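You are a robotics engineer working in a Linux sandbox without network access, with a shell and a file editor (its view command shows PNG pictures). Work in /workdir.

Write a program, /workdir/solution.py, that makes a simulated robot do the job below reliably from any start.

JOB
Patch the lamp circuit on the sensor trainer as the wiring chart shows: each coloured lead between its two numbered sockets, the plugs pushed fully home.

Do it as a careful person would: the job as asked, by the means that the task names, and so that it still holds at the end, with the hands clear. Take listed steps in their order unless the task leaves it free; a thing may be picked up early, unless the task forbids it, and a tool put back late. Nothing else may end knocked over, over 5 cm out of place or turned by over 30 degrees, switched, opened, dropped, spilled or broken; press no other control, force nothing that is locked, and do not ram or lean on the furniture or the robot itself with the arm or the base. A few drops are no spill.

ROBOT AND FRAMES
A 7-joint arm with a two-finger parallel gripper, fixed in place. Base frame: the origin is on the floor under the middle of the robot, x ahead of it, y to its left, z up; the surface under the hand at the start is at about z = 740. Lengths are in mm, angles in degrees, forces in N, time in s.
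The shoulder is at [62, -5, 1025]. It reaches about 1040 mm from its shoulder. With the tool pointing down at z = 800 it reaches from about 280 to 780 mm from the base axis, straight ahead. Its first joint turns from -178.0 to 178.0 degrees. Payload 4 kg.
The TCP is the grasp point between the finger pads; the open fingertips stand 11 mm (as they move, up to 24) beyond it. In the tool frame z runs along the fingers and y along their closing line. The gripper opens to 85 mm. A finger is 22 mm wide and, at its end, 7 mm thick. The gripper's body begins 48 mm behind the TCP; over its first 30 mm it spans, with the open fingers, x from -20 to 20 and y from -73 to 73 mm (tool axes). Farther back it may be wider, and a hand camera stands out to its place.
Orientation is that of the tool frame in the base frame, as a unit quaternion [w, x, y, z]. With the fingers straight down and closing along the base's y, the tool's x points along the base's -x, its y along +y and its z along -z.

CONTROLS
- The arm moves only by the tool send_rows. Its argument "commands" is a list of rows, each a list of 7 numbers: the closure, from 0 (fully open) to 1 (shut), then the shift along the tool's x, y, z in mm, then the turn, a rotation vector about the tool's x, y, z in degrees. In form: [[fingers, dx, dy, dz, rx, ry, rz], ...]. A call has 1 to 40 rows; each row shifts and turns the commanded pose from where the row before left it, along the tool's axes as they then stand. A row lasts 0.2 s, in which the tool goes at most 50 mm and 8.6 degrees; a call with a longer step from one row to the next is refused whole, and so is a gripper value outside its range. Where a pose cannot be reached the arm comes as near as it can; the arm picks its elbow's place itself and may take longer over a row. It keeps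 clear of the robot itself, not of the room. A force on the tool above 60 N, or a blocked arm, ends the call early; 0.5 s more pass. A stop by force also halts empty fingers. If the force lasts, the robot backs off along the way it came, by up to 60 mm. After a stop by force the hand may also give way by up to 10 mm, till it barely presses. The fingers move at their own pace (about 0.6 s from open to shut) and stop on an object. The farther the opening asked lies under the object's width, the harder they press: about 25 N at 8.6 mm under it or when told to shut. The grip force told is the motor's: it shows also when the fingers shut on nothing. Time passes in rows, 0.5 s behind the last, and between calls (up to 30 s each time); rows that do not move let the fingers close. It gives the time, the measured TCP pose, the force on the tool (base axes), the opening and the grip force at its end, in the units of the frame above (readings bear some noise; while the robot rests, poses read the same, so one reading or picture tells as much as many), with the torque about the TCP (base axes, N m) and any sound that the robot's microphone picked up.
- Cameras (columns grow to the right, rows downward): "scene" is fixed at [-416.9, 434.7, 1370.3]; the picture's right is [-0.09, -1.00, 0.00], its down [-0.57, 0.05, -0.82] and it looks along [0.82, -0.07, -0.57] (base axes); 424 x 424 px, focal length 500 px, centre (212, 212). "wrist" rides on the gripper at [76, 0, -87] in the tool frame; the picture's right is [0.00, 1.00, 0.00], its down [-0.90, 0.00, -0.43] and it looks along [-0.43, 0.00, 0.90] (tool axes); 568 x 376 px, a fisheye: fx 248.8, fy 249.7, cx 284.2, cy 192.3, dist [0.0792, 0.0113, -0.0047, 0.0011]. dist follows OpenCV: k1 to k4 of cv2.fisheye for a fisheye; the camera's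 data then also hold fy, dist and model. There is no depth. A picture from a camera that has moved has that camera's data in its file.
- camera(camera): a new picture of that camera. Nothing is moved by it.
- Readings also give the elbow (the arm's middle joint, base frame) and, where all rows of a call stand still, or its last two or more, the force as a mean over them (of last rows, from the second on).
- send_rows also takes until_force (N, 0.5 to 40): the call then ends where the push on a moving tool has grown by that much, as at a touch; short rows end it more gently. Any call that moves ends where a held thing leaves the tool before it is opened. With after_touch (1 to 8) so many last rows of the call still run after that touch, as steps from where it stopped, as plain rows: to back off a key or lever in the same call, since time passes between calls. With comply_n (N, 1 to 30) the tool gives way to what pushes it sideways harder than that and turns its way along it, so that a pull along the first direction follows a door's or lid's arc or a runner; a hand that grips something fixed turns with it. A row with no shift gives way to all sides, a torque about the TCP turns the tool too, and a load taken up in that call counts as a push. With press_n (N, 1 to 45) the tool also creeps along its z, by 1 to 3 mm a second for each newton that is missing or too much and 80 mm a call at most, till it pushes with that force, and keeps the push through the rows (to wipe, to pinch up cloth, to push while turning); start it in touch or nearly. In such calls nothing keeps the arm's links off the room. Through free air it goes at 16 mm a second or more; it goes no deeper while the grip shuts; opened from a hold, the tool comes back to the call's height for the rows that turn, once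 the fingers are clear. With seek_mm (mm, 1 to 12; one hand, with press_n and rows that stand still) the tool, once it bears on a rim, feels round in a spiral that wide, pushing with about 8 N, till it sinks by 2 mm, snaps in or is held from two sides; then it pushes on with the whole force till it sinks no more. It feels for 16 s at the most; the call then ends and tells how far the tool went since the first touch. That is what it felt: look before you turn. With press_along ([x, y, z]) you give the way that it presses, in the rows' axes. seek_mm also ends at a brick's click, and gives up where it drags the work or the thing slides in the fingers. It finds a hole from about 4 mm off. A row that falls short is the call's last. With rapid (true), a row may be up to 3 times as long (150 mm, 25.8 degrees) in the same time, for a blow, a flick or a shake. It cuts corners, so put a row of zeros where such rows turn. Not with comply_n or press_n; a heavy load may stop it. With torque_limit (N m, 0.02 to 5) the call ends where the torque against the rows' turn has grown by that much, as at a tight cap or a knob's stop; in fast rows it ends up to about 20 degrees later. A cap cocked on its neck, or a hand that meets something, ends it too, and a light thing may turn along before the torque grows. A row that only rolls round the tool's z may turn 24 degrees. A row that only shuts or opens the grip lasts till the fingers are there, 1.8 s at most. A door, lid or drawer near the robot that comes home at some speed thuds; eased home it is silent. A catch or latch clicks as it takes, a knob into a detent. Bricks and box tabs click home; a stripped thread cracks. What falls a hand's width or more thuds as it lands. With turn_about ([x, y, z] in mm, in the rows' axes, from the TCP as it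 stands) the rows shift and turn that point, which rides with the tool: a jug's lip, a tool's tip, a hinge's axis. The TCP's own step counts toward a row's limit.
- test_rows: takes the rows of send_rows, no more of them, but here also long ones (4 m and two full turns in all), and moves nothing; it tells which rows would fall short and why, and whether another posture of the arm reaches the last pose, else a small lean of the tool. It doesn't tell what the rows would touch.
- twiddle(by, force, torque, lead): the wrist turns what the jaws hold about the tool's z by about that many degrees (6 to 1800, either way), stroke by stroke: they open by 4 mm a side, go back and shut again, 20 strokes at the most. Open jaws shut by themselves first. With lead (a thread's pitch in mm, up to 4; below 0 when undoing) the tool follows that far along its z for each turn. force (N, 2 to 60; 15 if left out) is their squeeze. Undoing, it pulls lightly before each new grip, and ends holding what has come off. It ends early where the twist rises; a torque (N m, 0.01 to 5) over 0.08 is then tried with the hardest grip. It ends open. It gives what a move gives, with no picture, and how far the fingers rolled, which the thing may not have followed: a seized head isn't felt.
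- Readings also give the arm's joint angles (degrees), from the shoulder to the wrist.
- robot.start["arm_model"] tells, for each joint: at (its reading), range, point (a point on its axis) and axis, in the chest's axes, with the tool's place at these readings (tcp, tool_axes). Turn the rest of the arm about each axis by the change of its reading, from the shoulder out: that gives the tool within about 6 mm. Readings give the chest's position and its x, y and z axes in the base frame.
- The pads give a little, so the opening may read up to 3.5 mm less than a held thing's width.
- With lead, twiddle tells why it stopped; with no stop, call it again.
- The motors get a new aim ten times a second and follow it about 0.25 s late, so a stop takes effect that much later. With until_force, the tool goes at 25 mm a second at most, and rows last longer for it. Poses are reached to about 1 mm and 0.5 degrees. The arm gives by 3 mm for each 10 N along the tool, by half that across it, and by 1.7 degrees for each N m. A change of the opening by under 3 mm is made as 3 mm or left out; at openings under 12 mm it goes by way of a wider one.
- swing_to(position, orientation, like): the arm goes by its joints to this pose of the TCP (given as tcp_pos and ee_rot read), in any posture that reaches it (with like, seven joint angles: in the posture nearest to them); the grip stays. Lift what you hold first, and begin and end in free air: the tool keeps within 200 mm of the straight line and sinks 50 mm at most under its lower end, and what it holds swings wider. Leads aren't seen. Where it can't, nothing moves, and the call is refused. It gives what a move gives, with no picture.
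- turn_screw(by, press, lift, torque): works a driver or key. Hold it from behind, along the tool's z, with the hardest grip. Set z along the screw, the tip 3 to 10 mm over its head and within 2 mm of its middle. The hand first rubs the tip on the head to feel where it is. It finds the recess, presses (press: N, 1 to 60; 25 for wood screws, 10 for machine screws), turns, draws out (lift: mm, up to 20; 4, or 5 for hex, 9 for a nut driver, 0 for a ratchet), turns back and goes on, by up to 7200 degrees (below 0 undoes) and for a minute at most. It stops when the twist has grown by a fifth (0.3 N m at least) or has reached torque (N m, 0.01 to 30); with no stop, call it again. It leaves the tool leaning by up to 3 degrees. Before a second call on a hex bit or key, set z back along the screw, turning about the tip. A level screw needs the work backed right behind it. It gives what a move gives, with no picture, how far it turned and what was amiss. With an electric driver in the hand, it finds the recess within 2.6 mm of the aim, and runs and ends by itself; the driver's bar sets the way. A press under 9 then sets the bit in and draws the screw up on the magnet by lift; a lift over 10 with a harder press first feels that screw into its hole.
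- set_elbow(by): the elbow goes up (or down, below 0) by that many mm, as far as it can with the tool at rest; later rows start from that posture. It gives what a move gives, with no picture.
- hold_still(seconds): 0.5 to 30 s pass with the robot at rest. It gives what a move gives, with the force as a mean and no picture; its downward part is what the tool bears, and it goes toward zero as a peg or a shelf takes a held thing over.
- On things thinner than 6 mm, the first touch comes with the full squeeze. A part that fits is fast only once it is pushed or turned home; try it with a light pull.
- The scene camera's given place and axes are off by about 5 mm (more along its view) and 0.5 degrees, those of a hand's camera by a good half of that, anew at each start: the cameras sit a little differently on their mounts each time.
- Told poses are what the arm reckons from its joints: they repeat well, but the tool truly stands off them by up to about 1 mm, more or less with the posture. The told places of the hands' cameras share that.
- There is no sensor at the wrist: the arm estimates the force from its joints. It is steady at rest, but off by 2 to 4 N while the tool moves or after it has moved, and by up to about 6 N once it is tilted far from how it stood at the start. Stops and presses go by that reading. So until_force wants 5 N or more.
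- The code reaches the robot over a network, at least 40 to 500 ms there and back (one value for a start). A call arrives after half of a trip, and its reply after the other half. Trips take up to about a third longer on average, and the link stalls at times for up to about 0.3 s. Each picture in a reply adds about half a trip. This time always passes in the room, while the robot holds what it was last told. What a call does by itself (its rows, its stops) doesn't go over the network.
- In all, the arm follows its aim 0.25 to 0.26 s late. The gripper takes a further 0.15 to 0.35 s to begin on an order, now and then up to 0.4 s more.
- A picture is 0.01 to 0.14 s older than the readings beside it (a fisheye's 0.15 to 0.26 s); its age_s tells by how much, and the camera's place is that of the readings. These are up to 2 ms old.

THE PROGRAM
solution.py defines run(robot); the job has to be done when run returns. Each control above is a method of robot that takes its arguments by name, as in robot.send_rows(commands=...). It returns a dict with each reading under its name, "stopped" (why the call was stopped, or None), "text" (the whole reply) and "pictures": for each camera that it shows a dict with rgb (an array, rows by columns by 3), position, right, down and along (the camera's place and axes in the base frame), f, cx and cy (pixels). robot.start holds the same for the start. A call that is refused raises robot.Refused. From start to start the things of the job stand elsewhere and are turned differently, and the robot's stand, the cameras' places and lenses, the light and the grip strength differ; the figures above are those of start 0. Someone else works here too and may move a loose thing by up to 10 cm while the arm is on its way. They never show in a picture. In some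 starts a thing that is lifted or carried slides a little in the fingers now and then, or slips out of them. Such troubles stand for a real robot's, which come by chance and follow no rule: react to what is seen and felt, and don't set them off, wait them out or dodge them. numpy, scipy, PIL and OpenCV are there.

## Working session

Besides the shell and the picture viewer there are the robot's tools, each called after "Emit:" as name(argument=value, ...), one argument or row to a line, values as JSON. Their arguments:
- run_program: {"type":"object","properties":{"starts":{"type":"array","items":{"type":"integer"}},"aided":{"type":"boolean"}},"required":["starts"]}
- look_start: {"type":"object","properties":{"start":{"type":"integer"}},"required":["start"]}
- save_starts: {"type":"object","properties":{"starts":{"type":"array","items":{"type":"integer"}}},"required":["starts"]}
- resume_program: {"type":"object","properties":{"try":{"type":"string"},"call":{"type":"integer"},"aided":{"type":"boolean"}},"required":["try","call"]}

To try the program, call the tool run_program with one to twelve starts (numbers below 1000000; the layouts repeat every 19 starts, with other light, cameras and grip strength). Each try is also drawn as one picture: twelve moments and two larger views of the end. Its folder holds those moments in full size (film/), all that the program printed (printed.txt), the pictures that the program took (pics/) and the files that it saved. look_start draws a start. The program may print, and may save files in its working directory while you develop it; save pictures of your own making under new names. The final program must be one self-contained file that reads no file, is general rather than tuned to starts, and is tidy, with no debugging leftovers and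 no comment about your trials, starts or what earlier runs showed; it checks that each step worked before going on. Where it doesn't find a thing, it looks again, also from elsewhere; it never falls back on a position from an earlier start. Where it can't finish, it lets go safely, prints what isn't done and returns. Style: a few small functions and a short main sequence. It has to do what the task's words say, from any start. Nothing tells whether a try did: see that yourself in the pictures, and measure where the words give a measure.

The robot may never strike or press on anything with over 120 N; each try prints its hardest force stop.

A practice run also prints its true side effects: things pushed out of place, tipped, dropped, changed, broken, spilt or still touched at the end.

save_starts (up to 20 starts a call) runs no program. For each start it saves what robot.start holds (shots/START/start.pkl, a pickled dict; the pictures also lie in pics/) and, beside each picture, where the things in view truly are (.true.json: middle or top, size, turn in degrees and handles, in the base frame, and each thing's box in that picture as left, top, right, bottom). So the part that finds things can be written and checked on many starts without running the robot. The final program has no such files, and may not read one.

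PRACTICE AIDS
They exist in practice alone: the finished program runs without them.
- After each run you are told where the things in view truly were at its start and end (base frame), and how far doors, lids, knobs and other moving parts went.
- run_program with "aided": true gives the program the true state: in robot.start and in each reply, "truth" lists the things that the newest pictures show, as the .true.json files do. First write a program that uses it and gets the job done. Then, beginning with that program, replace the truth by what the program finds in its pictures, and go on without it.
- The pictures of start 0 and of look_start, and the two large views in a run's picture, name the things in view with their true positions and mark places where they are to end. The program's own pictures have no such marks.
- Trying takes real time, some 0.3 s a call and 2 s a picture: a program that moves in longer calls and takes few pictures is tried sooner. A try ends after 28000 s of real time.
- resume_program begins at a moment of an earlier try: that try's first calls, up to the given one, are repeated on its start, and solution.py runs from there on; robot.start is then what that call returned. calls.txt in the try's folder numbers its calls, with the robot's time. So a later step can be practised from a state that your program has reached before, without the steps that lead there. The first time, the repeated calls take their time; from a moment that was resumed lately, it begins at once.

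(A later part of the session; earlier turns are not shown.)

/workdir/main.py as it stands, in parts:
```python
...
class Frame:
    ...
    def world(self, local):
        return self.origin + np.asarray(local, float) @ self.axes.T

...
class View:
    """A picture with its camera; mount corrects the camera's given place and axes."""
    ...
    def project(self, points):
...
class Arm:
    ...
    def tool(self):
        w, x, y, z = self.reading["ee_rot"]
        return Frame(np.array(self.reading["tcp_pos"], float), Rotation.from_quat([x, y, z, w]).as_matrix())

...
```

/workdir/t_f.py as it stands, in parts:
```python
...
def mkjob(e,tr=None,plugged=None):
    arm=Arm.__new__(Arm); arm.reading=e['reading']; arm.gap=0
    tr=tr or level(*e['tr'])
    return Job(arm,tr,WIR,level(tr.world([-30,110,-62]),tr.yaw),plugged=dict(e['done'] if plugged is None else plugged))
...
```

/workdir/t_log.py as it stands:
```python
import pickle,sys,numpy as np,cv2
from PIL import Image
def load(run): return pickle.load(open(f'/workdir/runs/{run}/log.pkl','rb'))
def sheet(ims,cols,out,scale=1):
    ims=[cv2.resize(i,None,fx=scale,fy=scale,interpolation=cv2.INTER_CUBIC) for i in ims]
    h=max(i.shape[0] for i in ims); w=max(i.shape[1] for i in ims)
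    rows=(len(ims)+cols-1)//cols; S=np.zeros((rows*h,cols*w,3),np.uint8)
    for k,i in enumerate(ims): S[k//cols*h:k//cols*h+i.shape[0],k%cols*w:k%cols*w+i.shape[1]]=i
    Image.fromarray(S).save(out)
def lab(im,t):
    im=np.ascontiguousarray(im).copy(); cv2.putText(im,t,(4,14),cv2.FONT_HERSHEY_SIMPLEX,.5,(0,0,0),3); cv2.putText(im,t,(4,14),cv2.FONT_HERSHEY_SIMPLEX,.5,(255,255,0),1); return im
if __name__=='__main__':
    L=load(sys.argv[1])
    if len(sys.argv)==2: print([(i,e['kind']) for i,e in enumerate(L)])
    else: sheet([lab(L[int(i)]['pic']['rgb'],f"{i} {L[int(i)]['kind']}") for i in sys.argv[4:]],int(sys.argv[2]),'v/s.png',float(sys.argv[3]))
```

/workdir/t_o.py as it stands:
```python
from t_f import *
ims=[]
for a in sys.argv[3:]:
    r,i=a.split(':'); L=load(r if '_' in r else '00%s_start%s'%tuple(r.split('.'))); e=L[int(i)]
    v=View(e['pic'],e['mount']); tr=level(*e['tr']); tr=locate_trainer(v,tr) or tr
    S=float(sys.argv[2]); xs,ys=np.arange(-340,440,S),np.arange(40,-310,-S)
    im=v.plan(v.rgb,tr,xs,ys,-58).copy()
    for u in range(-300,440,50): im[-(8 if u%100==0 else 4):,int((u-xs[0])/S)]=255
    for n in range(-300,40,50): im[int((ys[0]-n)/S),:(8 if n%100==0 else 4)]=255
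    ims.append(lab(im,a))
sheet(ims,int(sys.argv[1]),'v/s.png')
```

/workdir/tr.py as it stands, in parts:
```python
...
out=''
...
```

View /workdir/v/s.png

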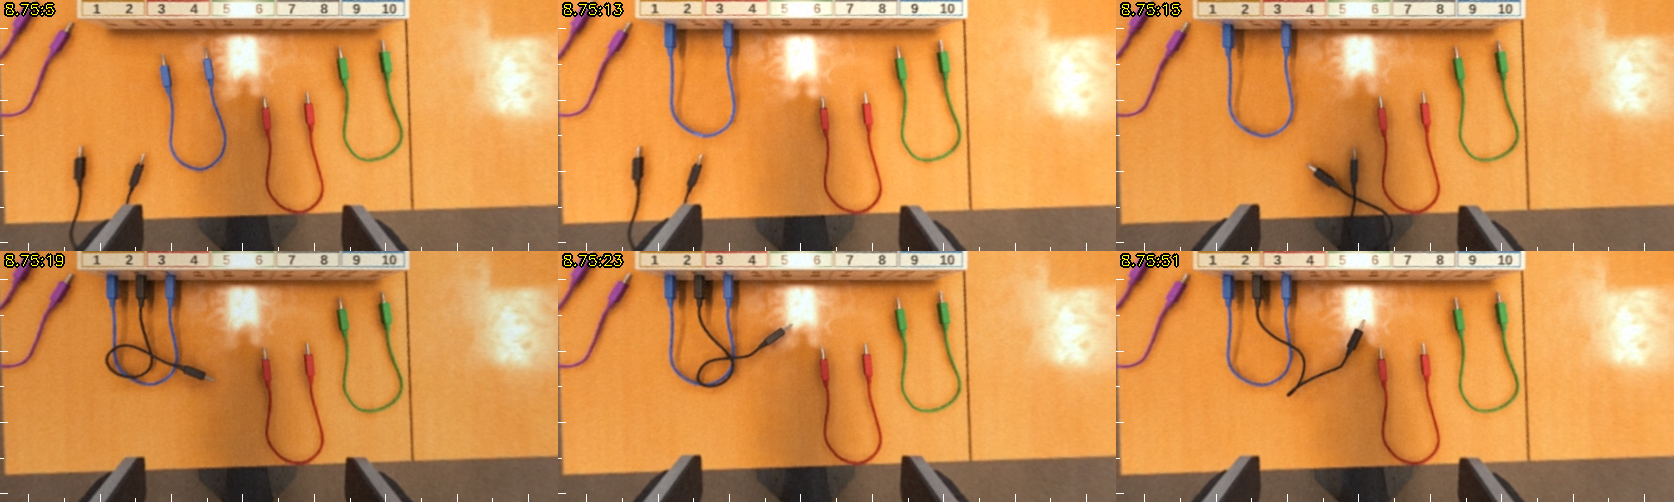

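```bash
cd /workdir && python3 tr.py 008_start75 293 345 v; python3 tr.py 008_start75 432 506 v;  python3 tr.py 008_start57 80 153 v; python3 tr.py 008_start74 607 722 v
```

```text
295 pic 19
295 trainer [476.1 462.9 803.4] 42.61 plugged [1,2,3] unsnapped [] loose set()
295 in_the_way black -> None
295 find_plugs black -> [black(-68,-130,-110° 0.84)]
295 choose_plug [black(-68,-130,-110° 0.84)] -> [black(-68,-130,-110° 0.84),1]
295 plug_in black(-68,-130,-110° 0.84) 6
295 take black(-68,-130,-110° 0.84)
302 pic 20
302 grip_site black(-67,-129,-113° 0.89) -> [4,F(-70.5,-127.7,-113°),[]]
317 take  -> [[4.7,0.0,19.5],True]
317 line_up black 6 [4.7,0.0,19.5]
322 pic 21
326 pic 22
326 plug_in_hand F(19.0,-56.2,-90°) black 19.52 -> [-0.3,0.5,19.5]
326 line_up  -> [-0.3,0.5,19.5]
330 clear_spot black 6 -> [0.0,-74.0]
330 put_down [0.0,-74.0] 42.65
342 survey
344 pic 23
344 trainer [476.3 462.8 803.4] 42.61 plugged [1,2,3] unsnapped [] loose set()
344 in_the_way black -> None
344 find_plugs black -> [black(-37,-79,-56° 0.86)]
344 choose_plug [black(-37,-79,-56° 0.86)] -> [black(-37,-79,-56° 0.86),-1]
344 plug_in black(-37,-79,-56° 0.86) 6
344 take black(-37,-79,-56° 0.86)

432 survey
434 pic 31
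434 trainer [476.2 462.7 803.4] 42.61 plugged [1,2,3] unsnapped [] loose set()
434 in_the_way black -> None
434 find_plugs black -> [black(-66,-83,-52° 0.90)]
434 choose_plug [black(-66,-83,-52° 0.90)] -> [black(-66,-83,-52° 0.90),1]
434 plug_in black(-66,-83,-52° 0.90) 6
434 take black(-66,-83,-52° 0.90)
439 pic 32
439 grip_site black(-64,-84,-50° 0.83) -> [4,F(-66.6,-86.1,-50°),[]]
454 take  -> [[3.2,0.0,19.8],True]
454 line_up black 6 [3.2,0.0,19.8]
458 pic 33
462 pic 34
462 plug_in_hand F(18.9,-54.4,-90°) black 19.77 -> [-0.8,0.4,19.8]
462 line_up  -> [-0.8,0.4,19.8]
462 feel_into 6 [-0.8,0.4,19.8]
464 . [ 17.9 -33.   -9.9] F [ 0.   0.  -1.6] gap 10.9
466 . [ 18. -32.  -9.] F [-0.2 -7.4  1.6] gap 10.9
468 . [ 18.  -31.9  -8.9] F [  0.  -12.4   4.6] gap 10.9
469 . [ 17.5 -33.3  -9.2] F [-1.   1.2 -1.1] gap 10.9
470 . [ 18.8 -32.9  -7.7] F [-0.4  0.6 -2. ] gap 10.9
472 . [ 17.9 -32.9  -6.5] F [-0.4  1.2 -1.6] gap 10.9
473 . [ 17.8 -29.6  -6.9] F [ 0.6 -3.   1.4] gap 10.9
475 . [ 17.8 -28.9  -6.7] F [  0.8 -10.2   4.5] gap 10.9
476 . [ 17.7 -28.5  -6.5] F [  0.7 -12.4   5.1] gap 10.9
478 . [ 17.4 -33.2  -7. ] F [-0.7  1.2 -1.5] gap 10.9
479 . [ 18.4 -33.2 -14.2] F [-0.3  2.2 -1.2] gap 10.9
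481 . [ 18.7 -33.2 -12.6] F [-0.4  2.2 -1.8] gap 10.9
482 . [ 18.3 -32.1 -12.9] F [ 0.4 -5.9  0.1] gap 10.9
484 . [ 18.3 -31.8 -12.9] F [  0.7 -10.7   2.9] gap 10.9
486 . [ 17.9 -33.  -12.2] F [ 0.6  0.7 -1.6] gap 10.9
486 feel_into  -> False
490 clear_spot black 6 -> [-6.0,-80.0]
490 put_down [-6.0,-80.0] 42.58
506 survey

82 pic 5
82 trainer [348.9 435.9 802.1] 42.80 plugged [] unsnapped [] loose set()
82 in_the_way blue -> None
82 find_plugs blue -> [blue(19,-74,14° 0.86),blue(76,-60,15° 0.72)]
82 choose_plug [blue(19,-74,14° 0.86),blue(76,-60,15° 0.72)] -> [blue(19,-74,14° 0.86),1]
82 landing_spot blue blue(76,-60,15° 0.72) -> None
82 plug_in blue(19,-74,14° 0.86) 1 None
82 take blue(19,-74,14° 0.86)
86 pic 6
86 grip_site blue(19,-75,14° 0.98) -> [4,F(20.4,-78.8,14°),[]]
100 take  -> [[4.4,0.0,19.0],True]
100 line_up blue 1 [4.4,0.0,19.0]
108 pic 7
112 pic 8
112 plug_in_hand F(-165.5,-55.1,-90°) blue 19.00 -> [3.4,-0.9,19.0]
112 line_up  -> [3.4,-0.9,19.0]
112 feel_into 1 [3.4,-0.9,19.0]
114 . [-165.9  -37.3  -10.9] F [ 3.9 -0.8  0.8] gap 10.8
115 . [-165.8  -32.7  -11.8] F [-0.2 -3.5 -1.4] gap 10.8
117 . [-165.8  -30.5  -12. ] F [ 1.3 -5.5 -2.9] gap 10.8
118 . [-166.1  -26.4  -11.9] F [ 3.9 -6.2 -0.6] gap 10.8
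118 feel_into  -> True
118 push_home 1 [3.4,-0.9,19.0]
120 . [-166.   -24.2  -11.2] F [  5.4 -16.2   2.9] gap 10.8
121 . [-166.1  -23.   -11.5] F [  6.2 -17.2   3.5] gap 10.8
122 . [-166.3  -21.   -11.6] F [  4.9 -16.7   3.9] gap 11.2
124 . [-166.7  -18.8  -11.5] F [  4.8 -17.8   3.9] gap 11.2
125 . [-166.6  -16.7  -11.8] F [  4.4 -18.6   2.8] gap 11.2
126 . [-167.1  -15.3  -11.6] F [  3.7 -18.9   1.5] gap 11.2
128 . [-167.4  -10.4  -11.2] F [  3.6 -12.6   1.8] gap 11.2
129 . [-167.4  -10.4  -11.3] F [ 1.7 -2.6 -1.4] gap 11.2
131 . [-167.4  -10.4  -11. ] F [ 3.1 -1.8  1.3] gap 17.8
133 . [-166.1  -10.1   58.6] F [ 1.8 -1.8  0.6] gap 17.8
133 survey
135 pic 9
135 trainer [352.4 441.8 802.1] 40.62 plugged [1] unsnapped [1] loose {1}
135 push_again 1
146 push_home 1 [4.0,0.0,19.5]
147 . [-165.   -22.4   -9.7] F [ 10.8 -11.7   5.6] gap 10.8
149 . [-165.2  -18.1   -9.9] F [ 7.3 -9.7  3.8] gap 11.2  heard: snap
150 . [-165.1  -18.3  -10.1] F [ 5.5 -1.8  1.1] gap 11.2
152 . [-168.2  -18.7   -9.9] F [ 2.4 -0.3  0. ] gap 17.8

607 . [ 56.4 -18.7  58.5] F [ 1.1  1.9 -0.4] gap 17.9
607 survey
609 pic 43
609 trainer [538.3 325.2 801.3] 51.17 plugged [1,2,3,4,5,6,7,8,9] unsnapped [] loose set()
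609 in_the_way purple -> None
609 find_plugs purple -> [purple(160,-115,-74° 0.86)]
609 choose_plug [purple(160,-115,-74° 0.86)] -> [purple(160,-115,-74° 0.86),1]
609 plug_in purple(160,-115,-74° 0.86) 10
609 take purple(160,-115,-74° 0.86)
614 pic 44
614 grip_site purple(159,-116,-75° 0.86) -> [4,F(155.2,-116.6,-75°),[]]
629 take  -> [[4.5,0.0,19.7],True]
629 line_up purple 10 [4.5,0.0,19.7]
632 pic 45
636 pic 46
636 plug_in_hand F(166.1,-54.9,-90°) purple 19.72 -> [4.1,-0.9,19.7]
636 line_up  -> [4.1,-0.9,19.7]
636 feel_into 10 [4.1,-0.9,19.7]
638 . [167.1 -38.4  -9.5] F [-0.   0.6 -0.1] gap 10.9
639 . [168.2 -38.1 -10.5] F [-0.   0.6  0.9] gap 10.9
640 . [167.7 -35.8  -9.9] F [-0.6 -7.   4.1] gap 10.9
642 . [167.9 -35.6  -9.7] F [ -2.5 -13.2   5.8] gap 10.9
643 . [167.4 -38.2 -11. ] F [1.6 1.3 1. ] gap 10.9
644 . [167.2 -37.6  -7.5] F [0.8 0.8 0.3] gap 10.9
646 . [167.5 -37.7  -6.7] F [0.8 0.8 0.5] gap 10.9
647 . [167.2 -34.8  -8.3] F [ 0.4 -1.8 -4.1] gap 10.9
649 . [167.3 -31.5  -8.7] F [-0.9 -6.7 -2.2] gap 10.9
650 . [167.4 -30.6  -8.8] F [ -1.2 -10.7  -1. ] gap 10.9
652 . [167.8 -38.3  -6.3] F [ 1.7  0.7 -1.7] gap 10.9
653 . [167.  -38.7 -13.5] F [ 0.8 -0.  -0.3] gap 10.9
654 . [167.5 -37.5 -13.4] F [-0.2 -0.3 -0.2] gap 10.9
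656 . [168.4 -36.6 -13.5] F [-0.7 -8.   1. ] gap 10.9
657 . [168.6 -36.4 -13.6] F [ -1.4 -11.9   1. ] gap 10.9
658 . [167.7 -37.5 -13.2] F [-1.  -0.5 -0.2] gap 10.9
658 feel_into  -> False
663 clear_spot purple 10 -> [216.0,-110.0]
663 put_down [216.0,-110.0] 51.18
675 survey
678 pic 47
678 trainer [538.4 325.4 801.3] 51.26 plugged [1,2,3,4,5,6,7,8,9] unsnapped [] loose set()
678 in_the_way purple -> None
678 find_plugs purple -> [purple(216,-124,-49° 0.78)]
678 choose_plug [purple(216,-124,-49° 0.78)] -> [purple(216,-124,-49° 0.78),-1]
678 plug_in purple(216,-124,-49° 0.78) 10
678 take purple(216,-124,-49° 0.78)
682 pic 48
682 grip_site purple(213,-124,-44° 0.78) -> [4,F(210.5,-127.1,-44°),[]]
696 take  -> [[4.8,0.0,19.7],True]
696 line_up purple 10 [4.8,0.0,19.7]
700 pic 49
704 pic 50
704 plug_in_hand F(166.3,-56.1,-90°) purple 19.72 -> [2.4,-0.4,19.7]
704 line_up  -> [2.4,-0.4,19.7]
704 feel_into 10 [2.4,-0.4,19.7]
706 . [167.1 -36.6 -10.3] F [ 1.4 -0.  -1.2] gap 11.3
707 . [167.1 -32.7 -12.3] F [-0.8 -1.9 -2.6] gap 10.9
709 . [167.2 -27.9 -12.3] F [ 0.2 -3.1 -2.4] gap 10.9
709 feel_into  -> True
709 push_home 10 [2.4,-0.4,19.7]
710 . [168.1 -19.6 -12.2] F [  0.3 -13.9  -0.8] gap 10.9
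712 . [168.3 -17.3 -12.4] F [  0.6 -14.   -1.2] gap 10.9
713 . [168.2 -15.6 -12.4] F [ -0.5 -14.4  -0.4] gap 10.9
714 . [168.6 -14.1 -12.7] F [ -1.2 -14.7  -0.3] gap 10.9
716 . [169.1  -9.3 -12.8] F [ 3.7 -7.4 -3.6] gap 11.3
717 . [169.   -9.3 -12.8] F [ 5.1 -1.3 -6. ] gap 11.3
719 . [169.1  -9.4 -12.7] F [ 2.1 -0.1 -0.7] gap 17.6
721 . [167.1  -8.6  60.8] F [-0.2 -0.2  0.4] gap 17.6
721 survey
```

```bash
cd /workdir && ls runs/008_start74 | head -20; tail -5 runs/008_start74/trace.txt; cat t_n.py; cat t_f.py; grep -h "heard" runs/008_*/trace.txt | sed 's/.*heard/heard/' | sort | uniq -c
```

```text
calls.txt
film
film.png
log.pkl
pics
printed.txt
solution.py
trace.txt
 719.1     . [169.1  -9.4 -12.7] F [ 2.1 -0.1 -0.7] gap 17.6  
 720.7     . [167.1  -8.6  60.8] F [-0.2 -0.2  0.4] gap 17.6  
 720.7 survey 
 723.0   pic 51
 723.0    trainer [544.  329.  801.3] 53.41 plugged [1, 2, 3, 4, 5, 6, 7, 8, 9, 10] unsnapped [10] loose set()
from t_f import *
import glob,collections
for r in sorted(glob.glob('runs/006_*')):
    r=r[5:]; L=load(r); S=[e for e in L if e['kind']=='survey']
    vals=collections.defaultdict(list)
    for j,e in enumerate(S[:-1]):
        v=View(e['pic'],e['mount']); tr=level(*S[j+1]['tr']); tr=locate_trainer(v,level(*e['tr'])); 
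        if tr is None: continue
        tr=level([*tr.origin[:2],e['tr'][0][2]],tr.yaw)
        maps=colour_maps(v.smooth)
        for s,c in e['done'].items(): vals[s].append(plug_in_socket(v,tr,maps[c],s)[1])
    print(r[4:],' '.join('%d:%.2f-%.2f'%(s,min(x),max(x)) for s,x in sorted(vals.items())))
    if r.endswith('45'): print(np.round(vals[2],2))
from t_log import *
import main as M, types, time
from main import *
WIR={"red":[4,8],"purple":[7,10],"green":[5,9],"black":[2,6],"blue":[1,3]}
def mkjob(e,tr=None,plugged=None):
    arm=Arm.__new__(Arm); arm.reading=e['reading']; arm.gap=0
    tr=tr or level(*e['tr'])
    return Job(arm,tr,WIR,level(tr.world([-30,110,-62]),tr.yaw),plugged=dict(e['done'] if plugged is None else plugged))
def draw_site(v,job,table,plug,S=.4):
    cable=table.cable(plug); cl=table.clutter(plug,cable)
    try: site=grip_site(job,table,plug,cable,cl)
    except Trouble: site=None
    xs,ys=np.arange(-55,55,S),np.arange(50,-110,-S)
    im=v.plan(v.rgb,plug.frame,xs,ys).copy()
    c=table.at(cl,table.place(plug.frame.grid(xs,ys)))
    im=(im*(1-.5*c[...,None])+.5*c[...,None]*np.array([0,255,255])).astype(np.uint8)
    px=lambda P:np.int32(((plug.frame.local(P)[...,:2]-[xs[0],ys[0]])/[S,-S]).round())
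    cv2.polylines(im,[px(plug.frame.world([[-5.5,-15,0],[5.5,-15,0],[5.5,15,0],[0,15,0],[0,31,0],[0,15,0],[-5.5,15,0]]))],True,(255,255,255),1)
    for f in cable: cv2.circle(im,tuple(map(int,px(f.origin))),1,(255,255,255),-1)
    if site:
        for s in (-1,1): cv2.polylines(im,[px(site.world([[9*s,-11,0],[16*s,-11,0],[16*s,11,0],[9*s,11,0]]))],True,(255,255,0),1)
    cr=[y for y in range(-24, 34, 2) if table.share(cl, plug.frame, 11, y - 2, y + 2) > 0.08]
    return lab(im,'%.2f %s'%(plug.score,(min(cr),max(cr)) if cr else ''))
if __name__=='__main__':
    ims=[]
    for r in ('004_start9','004_start2','004_start5'):
        L=load(r)
        if r[-1]=='5': L=L[:9]
        for i,e in enumerate(L):
            if e['kind']=='survey':
                v=View(e['pic'],e['mount']); job=mkjob(e); t=time.time(); job.table=Table(v,job); c=next_lead(job)
                if c:
                    P=job.table.plugs(c); out=''
                    if len(job.empty(c))==2:
                        p,s,spot=first_move(job,P[:2]); out=(job.table.place(p.frame.origin).round(),s,spot)
                    print(r[4:],i,c,[(job.table.place(p.frame.origin).round().tolist(),round(p.score,2)) for p in P],out,round(time.time()-t,1))
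            if e['kind']=='hover':
                v=View(e['pic'],e['mount']); job=mkjob(e); table=Table(v,job)
                p=min(table.plugs(e['colour']),key=lambda p:distance(p.frame.origin[:2],v.eye[:2]))
                ims.append(draw_site(v,job,table,p,.6))
    sheet(ims,8,'v/s.png')
    116 heard: snap
      1 heard: thud
```

```bash
cd /workdir && python3 t_o.py 3 1.4 8.61:25 8.61:33 8.61:35 8.69:3 8.69:5 8.69:7 8.69:11 8.69:13 8.69:17 8.71:13 8.71:15 8.71:25
```

```text
(no output)
```

View /workdir/v/s.png

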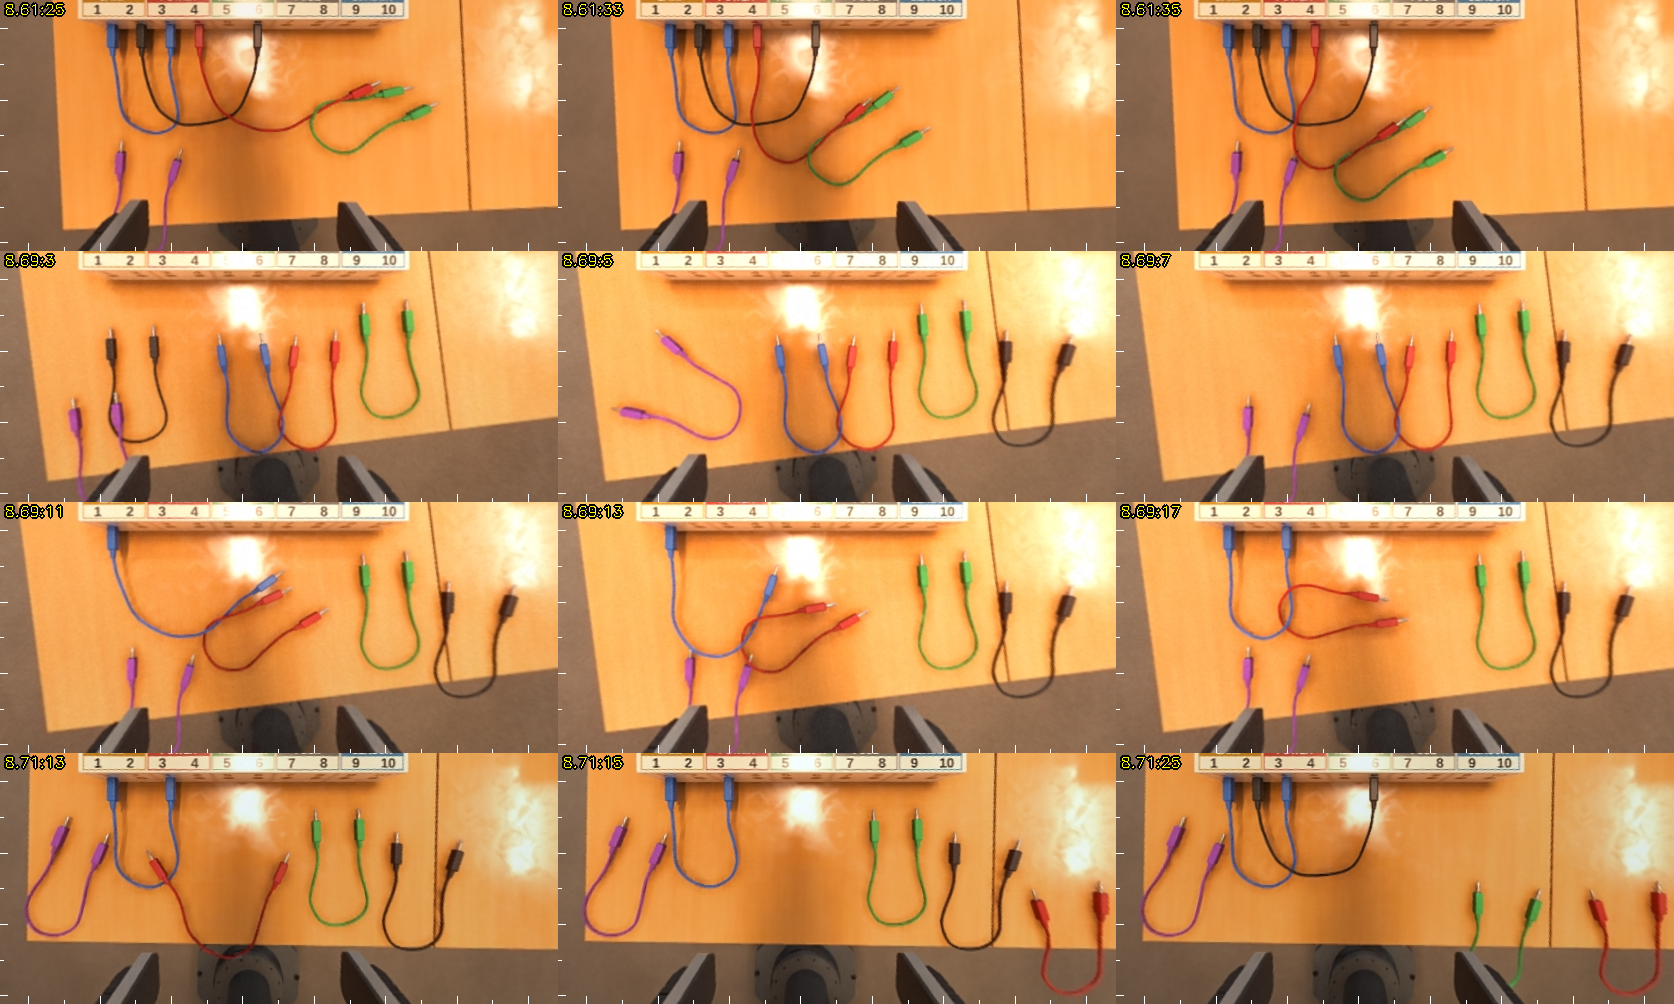

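```bash
cd /workdir && cat > t_v.py <<'E'
import glob,re,sys,numpy as np
for f in sorted(glob.glob('runs/00[%s]_*/trace.txt'%sys.argv[1])):
    L=open(f).read().split('\n'); out=[]; cur=None; tr=None
    for l in L:
        s=l[7:].strip()
        if s.startswith('push_home'): cur=[int(s.split()[1]),[],tr]
        elif s.startswith('.') and cur is not None and 'gap 1' in s:
            x=[float(v) for v in re.findall(r'-?\d+\.\d*',s)]
            if x[6]<13: cur[1].append('%.0f%s'%(-x[4],'*' if 'snap' in s else ''))
        elif s.startswith('trainer'):
            x=[float(v) for v in re.findall(r'-?\d+\.\d*',s)]; tr=x[:4]
            if cur:
                a=np.radians(tr[3]); d=(tr[0]-cur[2][0])*np.cos(a)+(tr[1]-cur[2][1])*np.sin(a)+np.radians(tr[3]-cur[2][3])*(cur[0]-5.5)*37
                out.append('%d:%s(%.1f)'%(cur[0],','.join(cur[1][:-1]),d)); cur=None
    print(f[5:16],' '.join(out))
E
python3 t_v.py 68; python3 tr.py 008_start73 100 126 v
```

```text
006_start38 1:9*(-0.0) 3:8*(0.0) 2:11*(-0.1) 6:11*(-0.2) 4:9*(0.5) 8:15,12*(0.0) 5:13*(0.3) 9:10*(-0.0)
006_start40 1:11*(0.1) 3:11*(0.2) 2:11*(0.3) 6:11*(-0.5) 4:9*(0.1) 8:10*(0.3) 5:8*(0.1) 9:10*(-0.1) 7:11*(0.5) 10:10*(-0.3)
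006_start41 1:10*(-0.3) 3:10*(0.4)
006_start42 1:9*(-0.0) 3:12*(-0.2) 2:9*(0.2) 6:11*(0.1) 4:11*(-0.0) 8:11*(0.3) 5:11*(-0.3) 9:10*(-0.2) 7:9*(0.3) 10:10*(0.0)
006_start43 1:10*(-0.1) 3:12*(-0.1) 2:11*(0.1) 6:10*(0.1) 4:11*(-0.1) 8:12*(-0.2) 5:16*(-0.1) 9:11*(0.2)
006_start45 1:11*(0.4) 3:10*(-0.3) 2:11*(0.1) 6:10*(0.0) 4:11*(0.1) 8:11*(-0.0) 5:12*(-0.1) 9:9*(0.3) 7:16,13*(0.1) 10:12*(0.1)
006_start47 1:10*(0.1) 3:17,14*(0.1) 2:10*(0.1) 6:16,12*(0.0) 4:8*(-0.1) 8:10*(0.2) 5:10*(-0.1) 9:17,14*(0.1) 7:11*(0.2) 10:12*(0.1)
006_start48 1:14*(-0.4) 3:14*(-0.2) 2:14*(0.3) 6:14*(-0.0) 4:10*(-0.2) 8:12*(0.0) 5:14*(-0.3) 9:14*(0.3) 7:13*(0.3) 10:10*(-0.4)
006_start50 1:8*(0.6) 3:11*(-0.2) 2:10*(0.3) 6:10*(0.2) 5:8*(0.2) 9:20,22,13*(3.4) 7:10*(0.1) 10:11*(-0.2)
006_start51 1:13*(-0.0) 3:10*(-0.1) 2:16,13*(-0.1) 6:11*(0.6) 4:11*(-0.5) 8:10*(0.1) 5:10*(0.2) 9:11*(0.3) 7:14*(0.3) 10:17,13*(0.3)
006_start52 1:14*(-0.1) 3:14*(0.0) 2:14*(0.8) 4:11*(0.5) 8:14*(-0.4) 5:12*(-0.7) 9:12*(0.9)
006_start55 1:12*(-0.3) 3:9*(0.2) 2:11*(-0.0) 6:10*(0.0) 4:10*(-0.1) 8:13*(0.3) 5:8*(-0.4) 9:10*(0.3) 7:11*(0.1) 10:10*(-0.1)
008_start57 1:16,17,17,18,19,19,13(12.8) 1:12,10*(-0.0) 3:9*(0.0) 2:17,17,12*(1.5) 6:6*(0.1) 4:15*(-0.0) 8:16,13*(-0.2) 5:10*(0.2) 9:9*(0.1) 7:15,12*(0.1) 10:10*(-0.3)
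008_start58 1:13*(0.3) 3:14*(-0.1) 2:12*(-0.1) 6:11*(0.3) 4:12*(-0.0) 8:11*(-0.0) 5:12*(0.1) 9:11*(0.1) 7:9*(0.2) 10:12*(0.9)
008_start61 1:11*(1.1) 3:14*(-1.0) 2:11*(0.6) 6:11*(-0.1) 4:12*(-0.2) 8:9*(-0.2) 5:12*(0.1) 9:20,15*(0.4) 7:12*(-0.3) 10:11*(-0.1)
008_start62 1:11*(0.2) 3:9*(0.2) 2:10*(0.1) 6:11*(0.0) 4:10*(0.3) 8:11*(-0.2) 5:10*(0.1) 9:11*(-0.2) 7:14*(0.0) 10:18,12*(0.2)
008_start63 1:14*(-0.2) 3:14*(0.2) 2:14*(-0.2) 6:15*(-0.1) 4:12*(0.2) 8:10*(-0.1) 5:13*(-0.1) 9:14*(0.2) 7:11*(0.4) 10:11*(0.0)
008_start65 1:14*(-0.2) 3:14*(0.1) 2:11*(-0.0) 6:12*(0.1) 4:12*(-0.3) 8:14*(0.0) 5:15*(-0.1) 9:16*(0.1) 7:11*(0.3) 10:12*(-0.1)
008_start69 1:11*(-0.0) 3:12*(0.0) 2:15,11*(4.2) 6:10*(-0.1) 4:17,20,15*(0.3) 8:13*(0.0) 5:15*(0.1) 9:12*(-0.2) 7:11*(-0.1) 10:12*(0.0)
008_start70 1:10*(0.2) 3:10*(-0.1) 2:10*(0.2) 6:13*(-0.1) 4:12*(-0.0) 8:10*(0.2) 5:12*(-0.1) 9:17,13*(0.9) 7:11*(-0.4) 10:11*(0.1)
008_start71 1:10*(-0.1) 3:13*(0.1) 2:12*(0.2) 6:11*(-0.1) 4:11*(-0.1) 8:12*(0.1) 5:11*(-0.2) 9:12*(0.0) 7:13*(0.0) 10:13*(0.3)
008_start73 1:11*(-0.0) 3:13*(0.3) 2:14*(-0.4) 6:11*(0.1) 4:13*(0.2) 8:12*(0.1) 5:11*(0.2) 9:12*(0.0) 7:11*(0.1) 10:12*(-0.2)
008_start74 1:12*(0.0) 3:11*(0.1) 2:10*(-0.1) 6:10*(0.2) 4:20,22,17*(0.7) 8:10*(-0.3) 5:11*(-0.1) 9:8*(0.2) 7:11*(-0.1) 10:14,14,14,15,7(12.5)
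008_start75 1:10*(-0.1) 3:10*(0.1) 2:10*(-0.2) 6:10*(-0.2) 4:10*(0.1) 8:10*(-0.1) 5:11*(-0.1)
103 take  -> [[3.4,0.0,20.2],True]
103 line_up blue 1 [3.4,0.0,20.2]
110 pic 7
113 pic 8
113 plug_in_hand F(-166.6,-54.8,-90°) blue 20.24 -> [2.6,-0.5,20.2]
113 line_up  -> [2.6,-0.5,20.2]
113 feel_into 1 [2.6,-0.5,20.2]
116 . [-166.1  -36.3   -9.5] F [ 0.1 -0.3  1.6] gap 11.1
117 . [-166.2  -31.8   -9.9] F [ 0.1 -3.  -0.8] gap 11.1
119 . [-166.4  -26.9  -10.1] F [-0.  -2.1 -2.4] gap 11.1
119 feel_into  -> True
119 push_home 1 [2.6,-0.5,20.2]
121 . [-166.5  -19.4   -9.8] F [  1.5 -11.3   0.4] gap 10.7  heard: snap
122 . [-166.5  -19.5  -10. ] F [-0.1  0.5 -2.8] gap 10.7
124 . [-166.4  -19.6   -8.9] F [0.1 0.4 1.5] gap 18.1
126 . [-166.2  -20.1   57.6] F [-0.8 -1.4  0.8] gap 18.1
126 survey
```

```bash
cd /workdir && cat > t_w.py <<'E'
from t_f import *
ims=[]
for a in sys.argv[1:]:
    r,i=a.split(':'); e=load('00%s_start%s'%tuple(r.split('.')))[int(i)]
    v=View(e['pic'],e['mount']); job=mkjob(e); c=v.project(job.arm.tool.world([20,0,20])).astype(int)
    im=cv2.resize(v.rgb[c[1]-70:c[1]+50,c[0]-45:c[0]+45],None,fx=3,fy=3,interpolation=cv2.INTER_CUBIC)
    for x in (0,10,20,30,40):
        p=((v.project(job.arm.tool.world([x,12,20]))-[c[0]-45,c[1]-70]+.5)*3).astype(int); cv2.circle(im,tuple(map(int,p)),2,(0,255,255),-1)
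    ims.append(lab(im,a))
sheet(ims,6,'v/s.png')
E
python3 t_w.py 8.75:18 8.75:22 8.75:26 8.75:34 8.75:46 8.75:54 8.74:46 8.74:50 8.65:22 8.65:42 8.69:39 8.57:8
```

```text
(no output)
```

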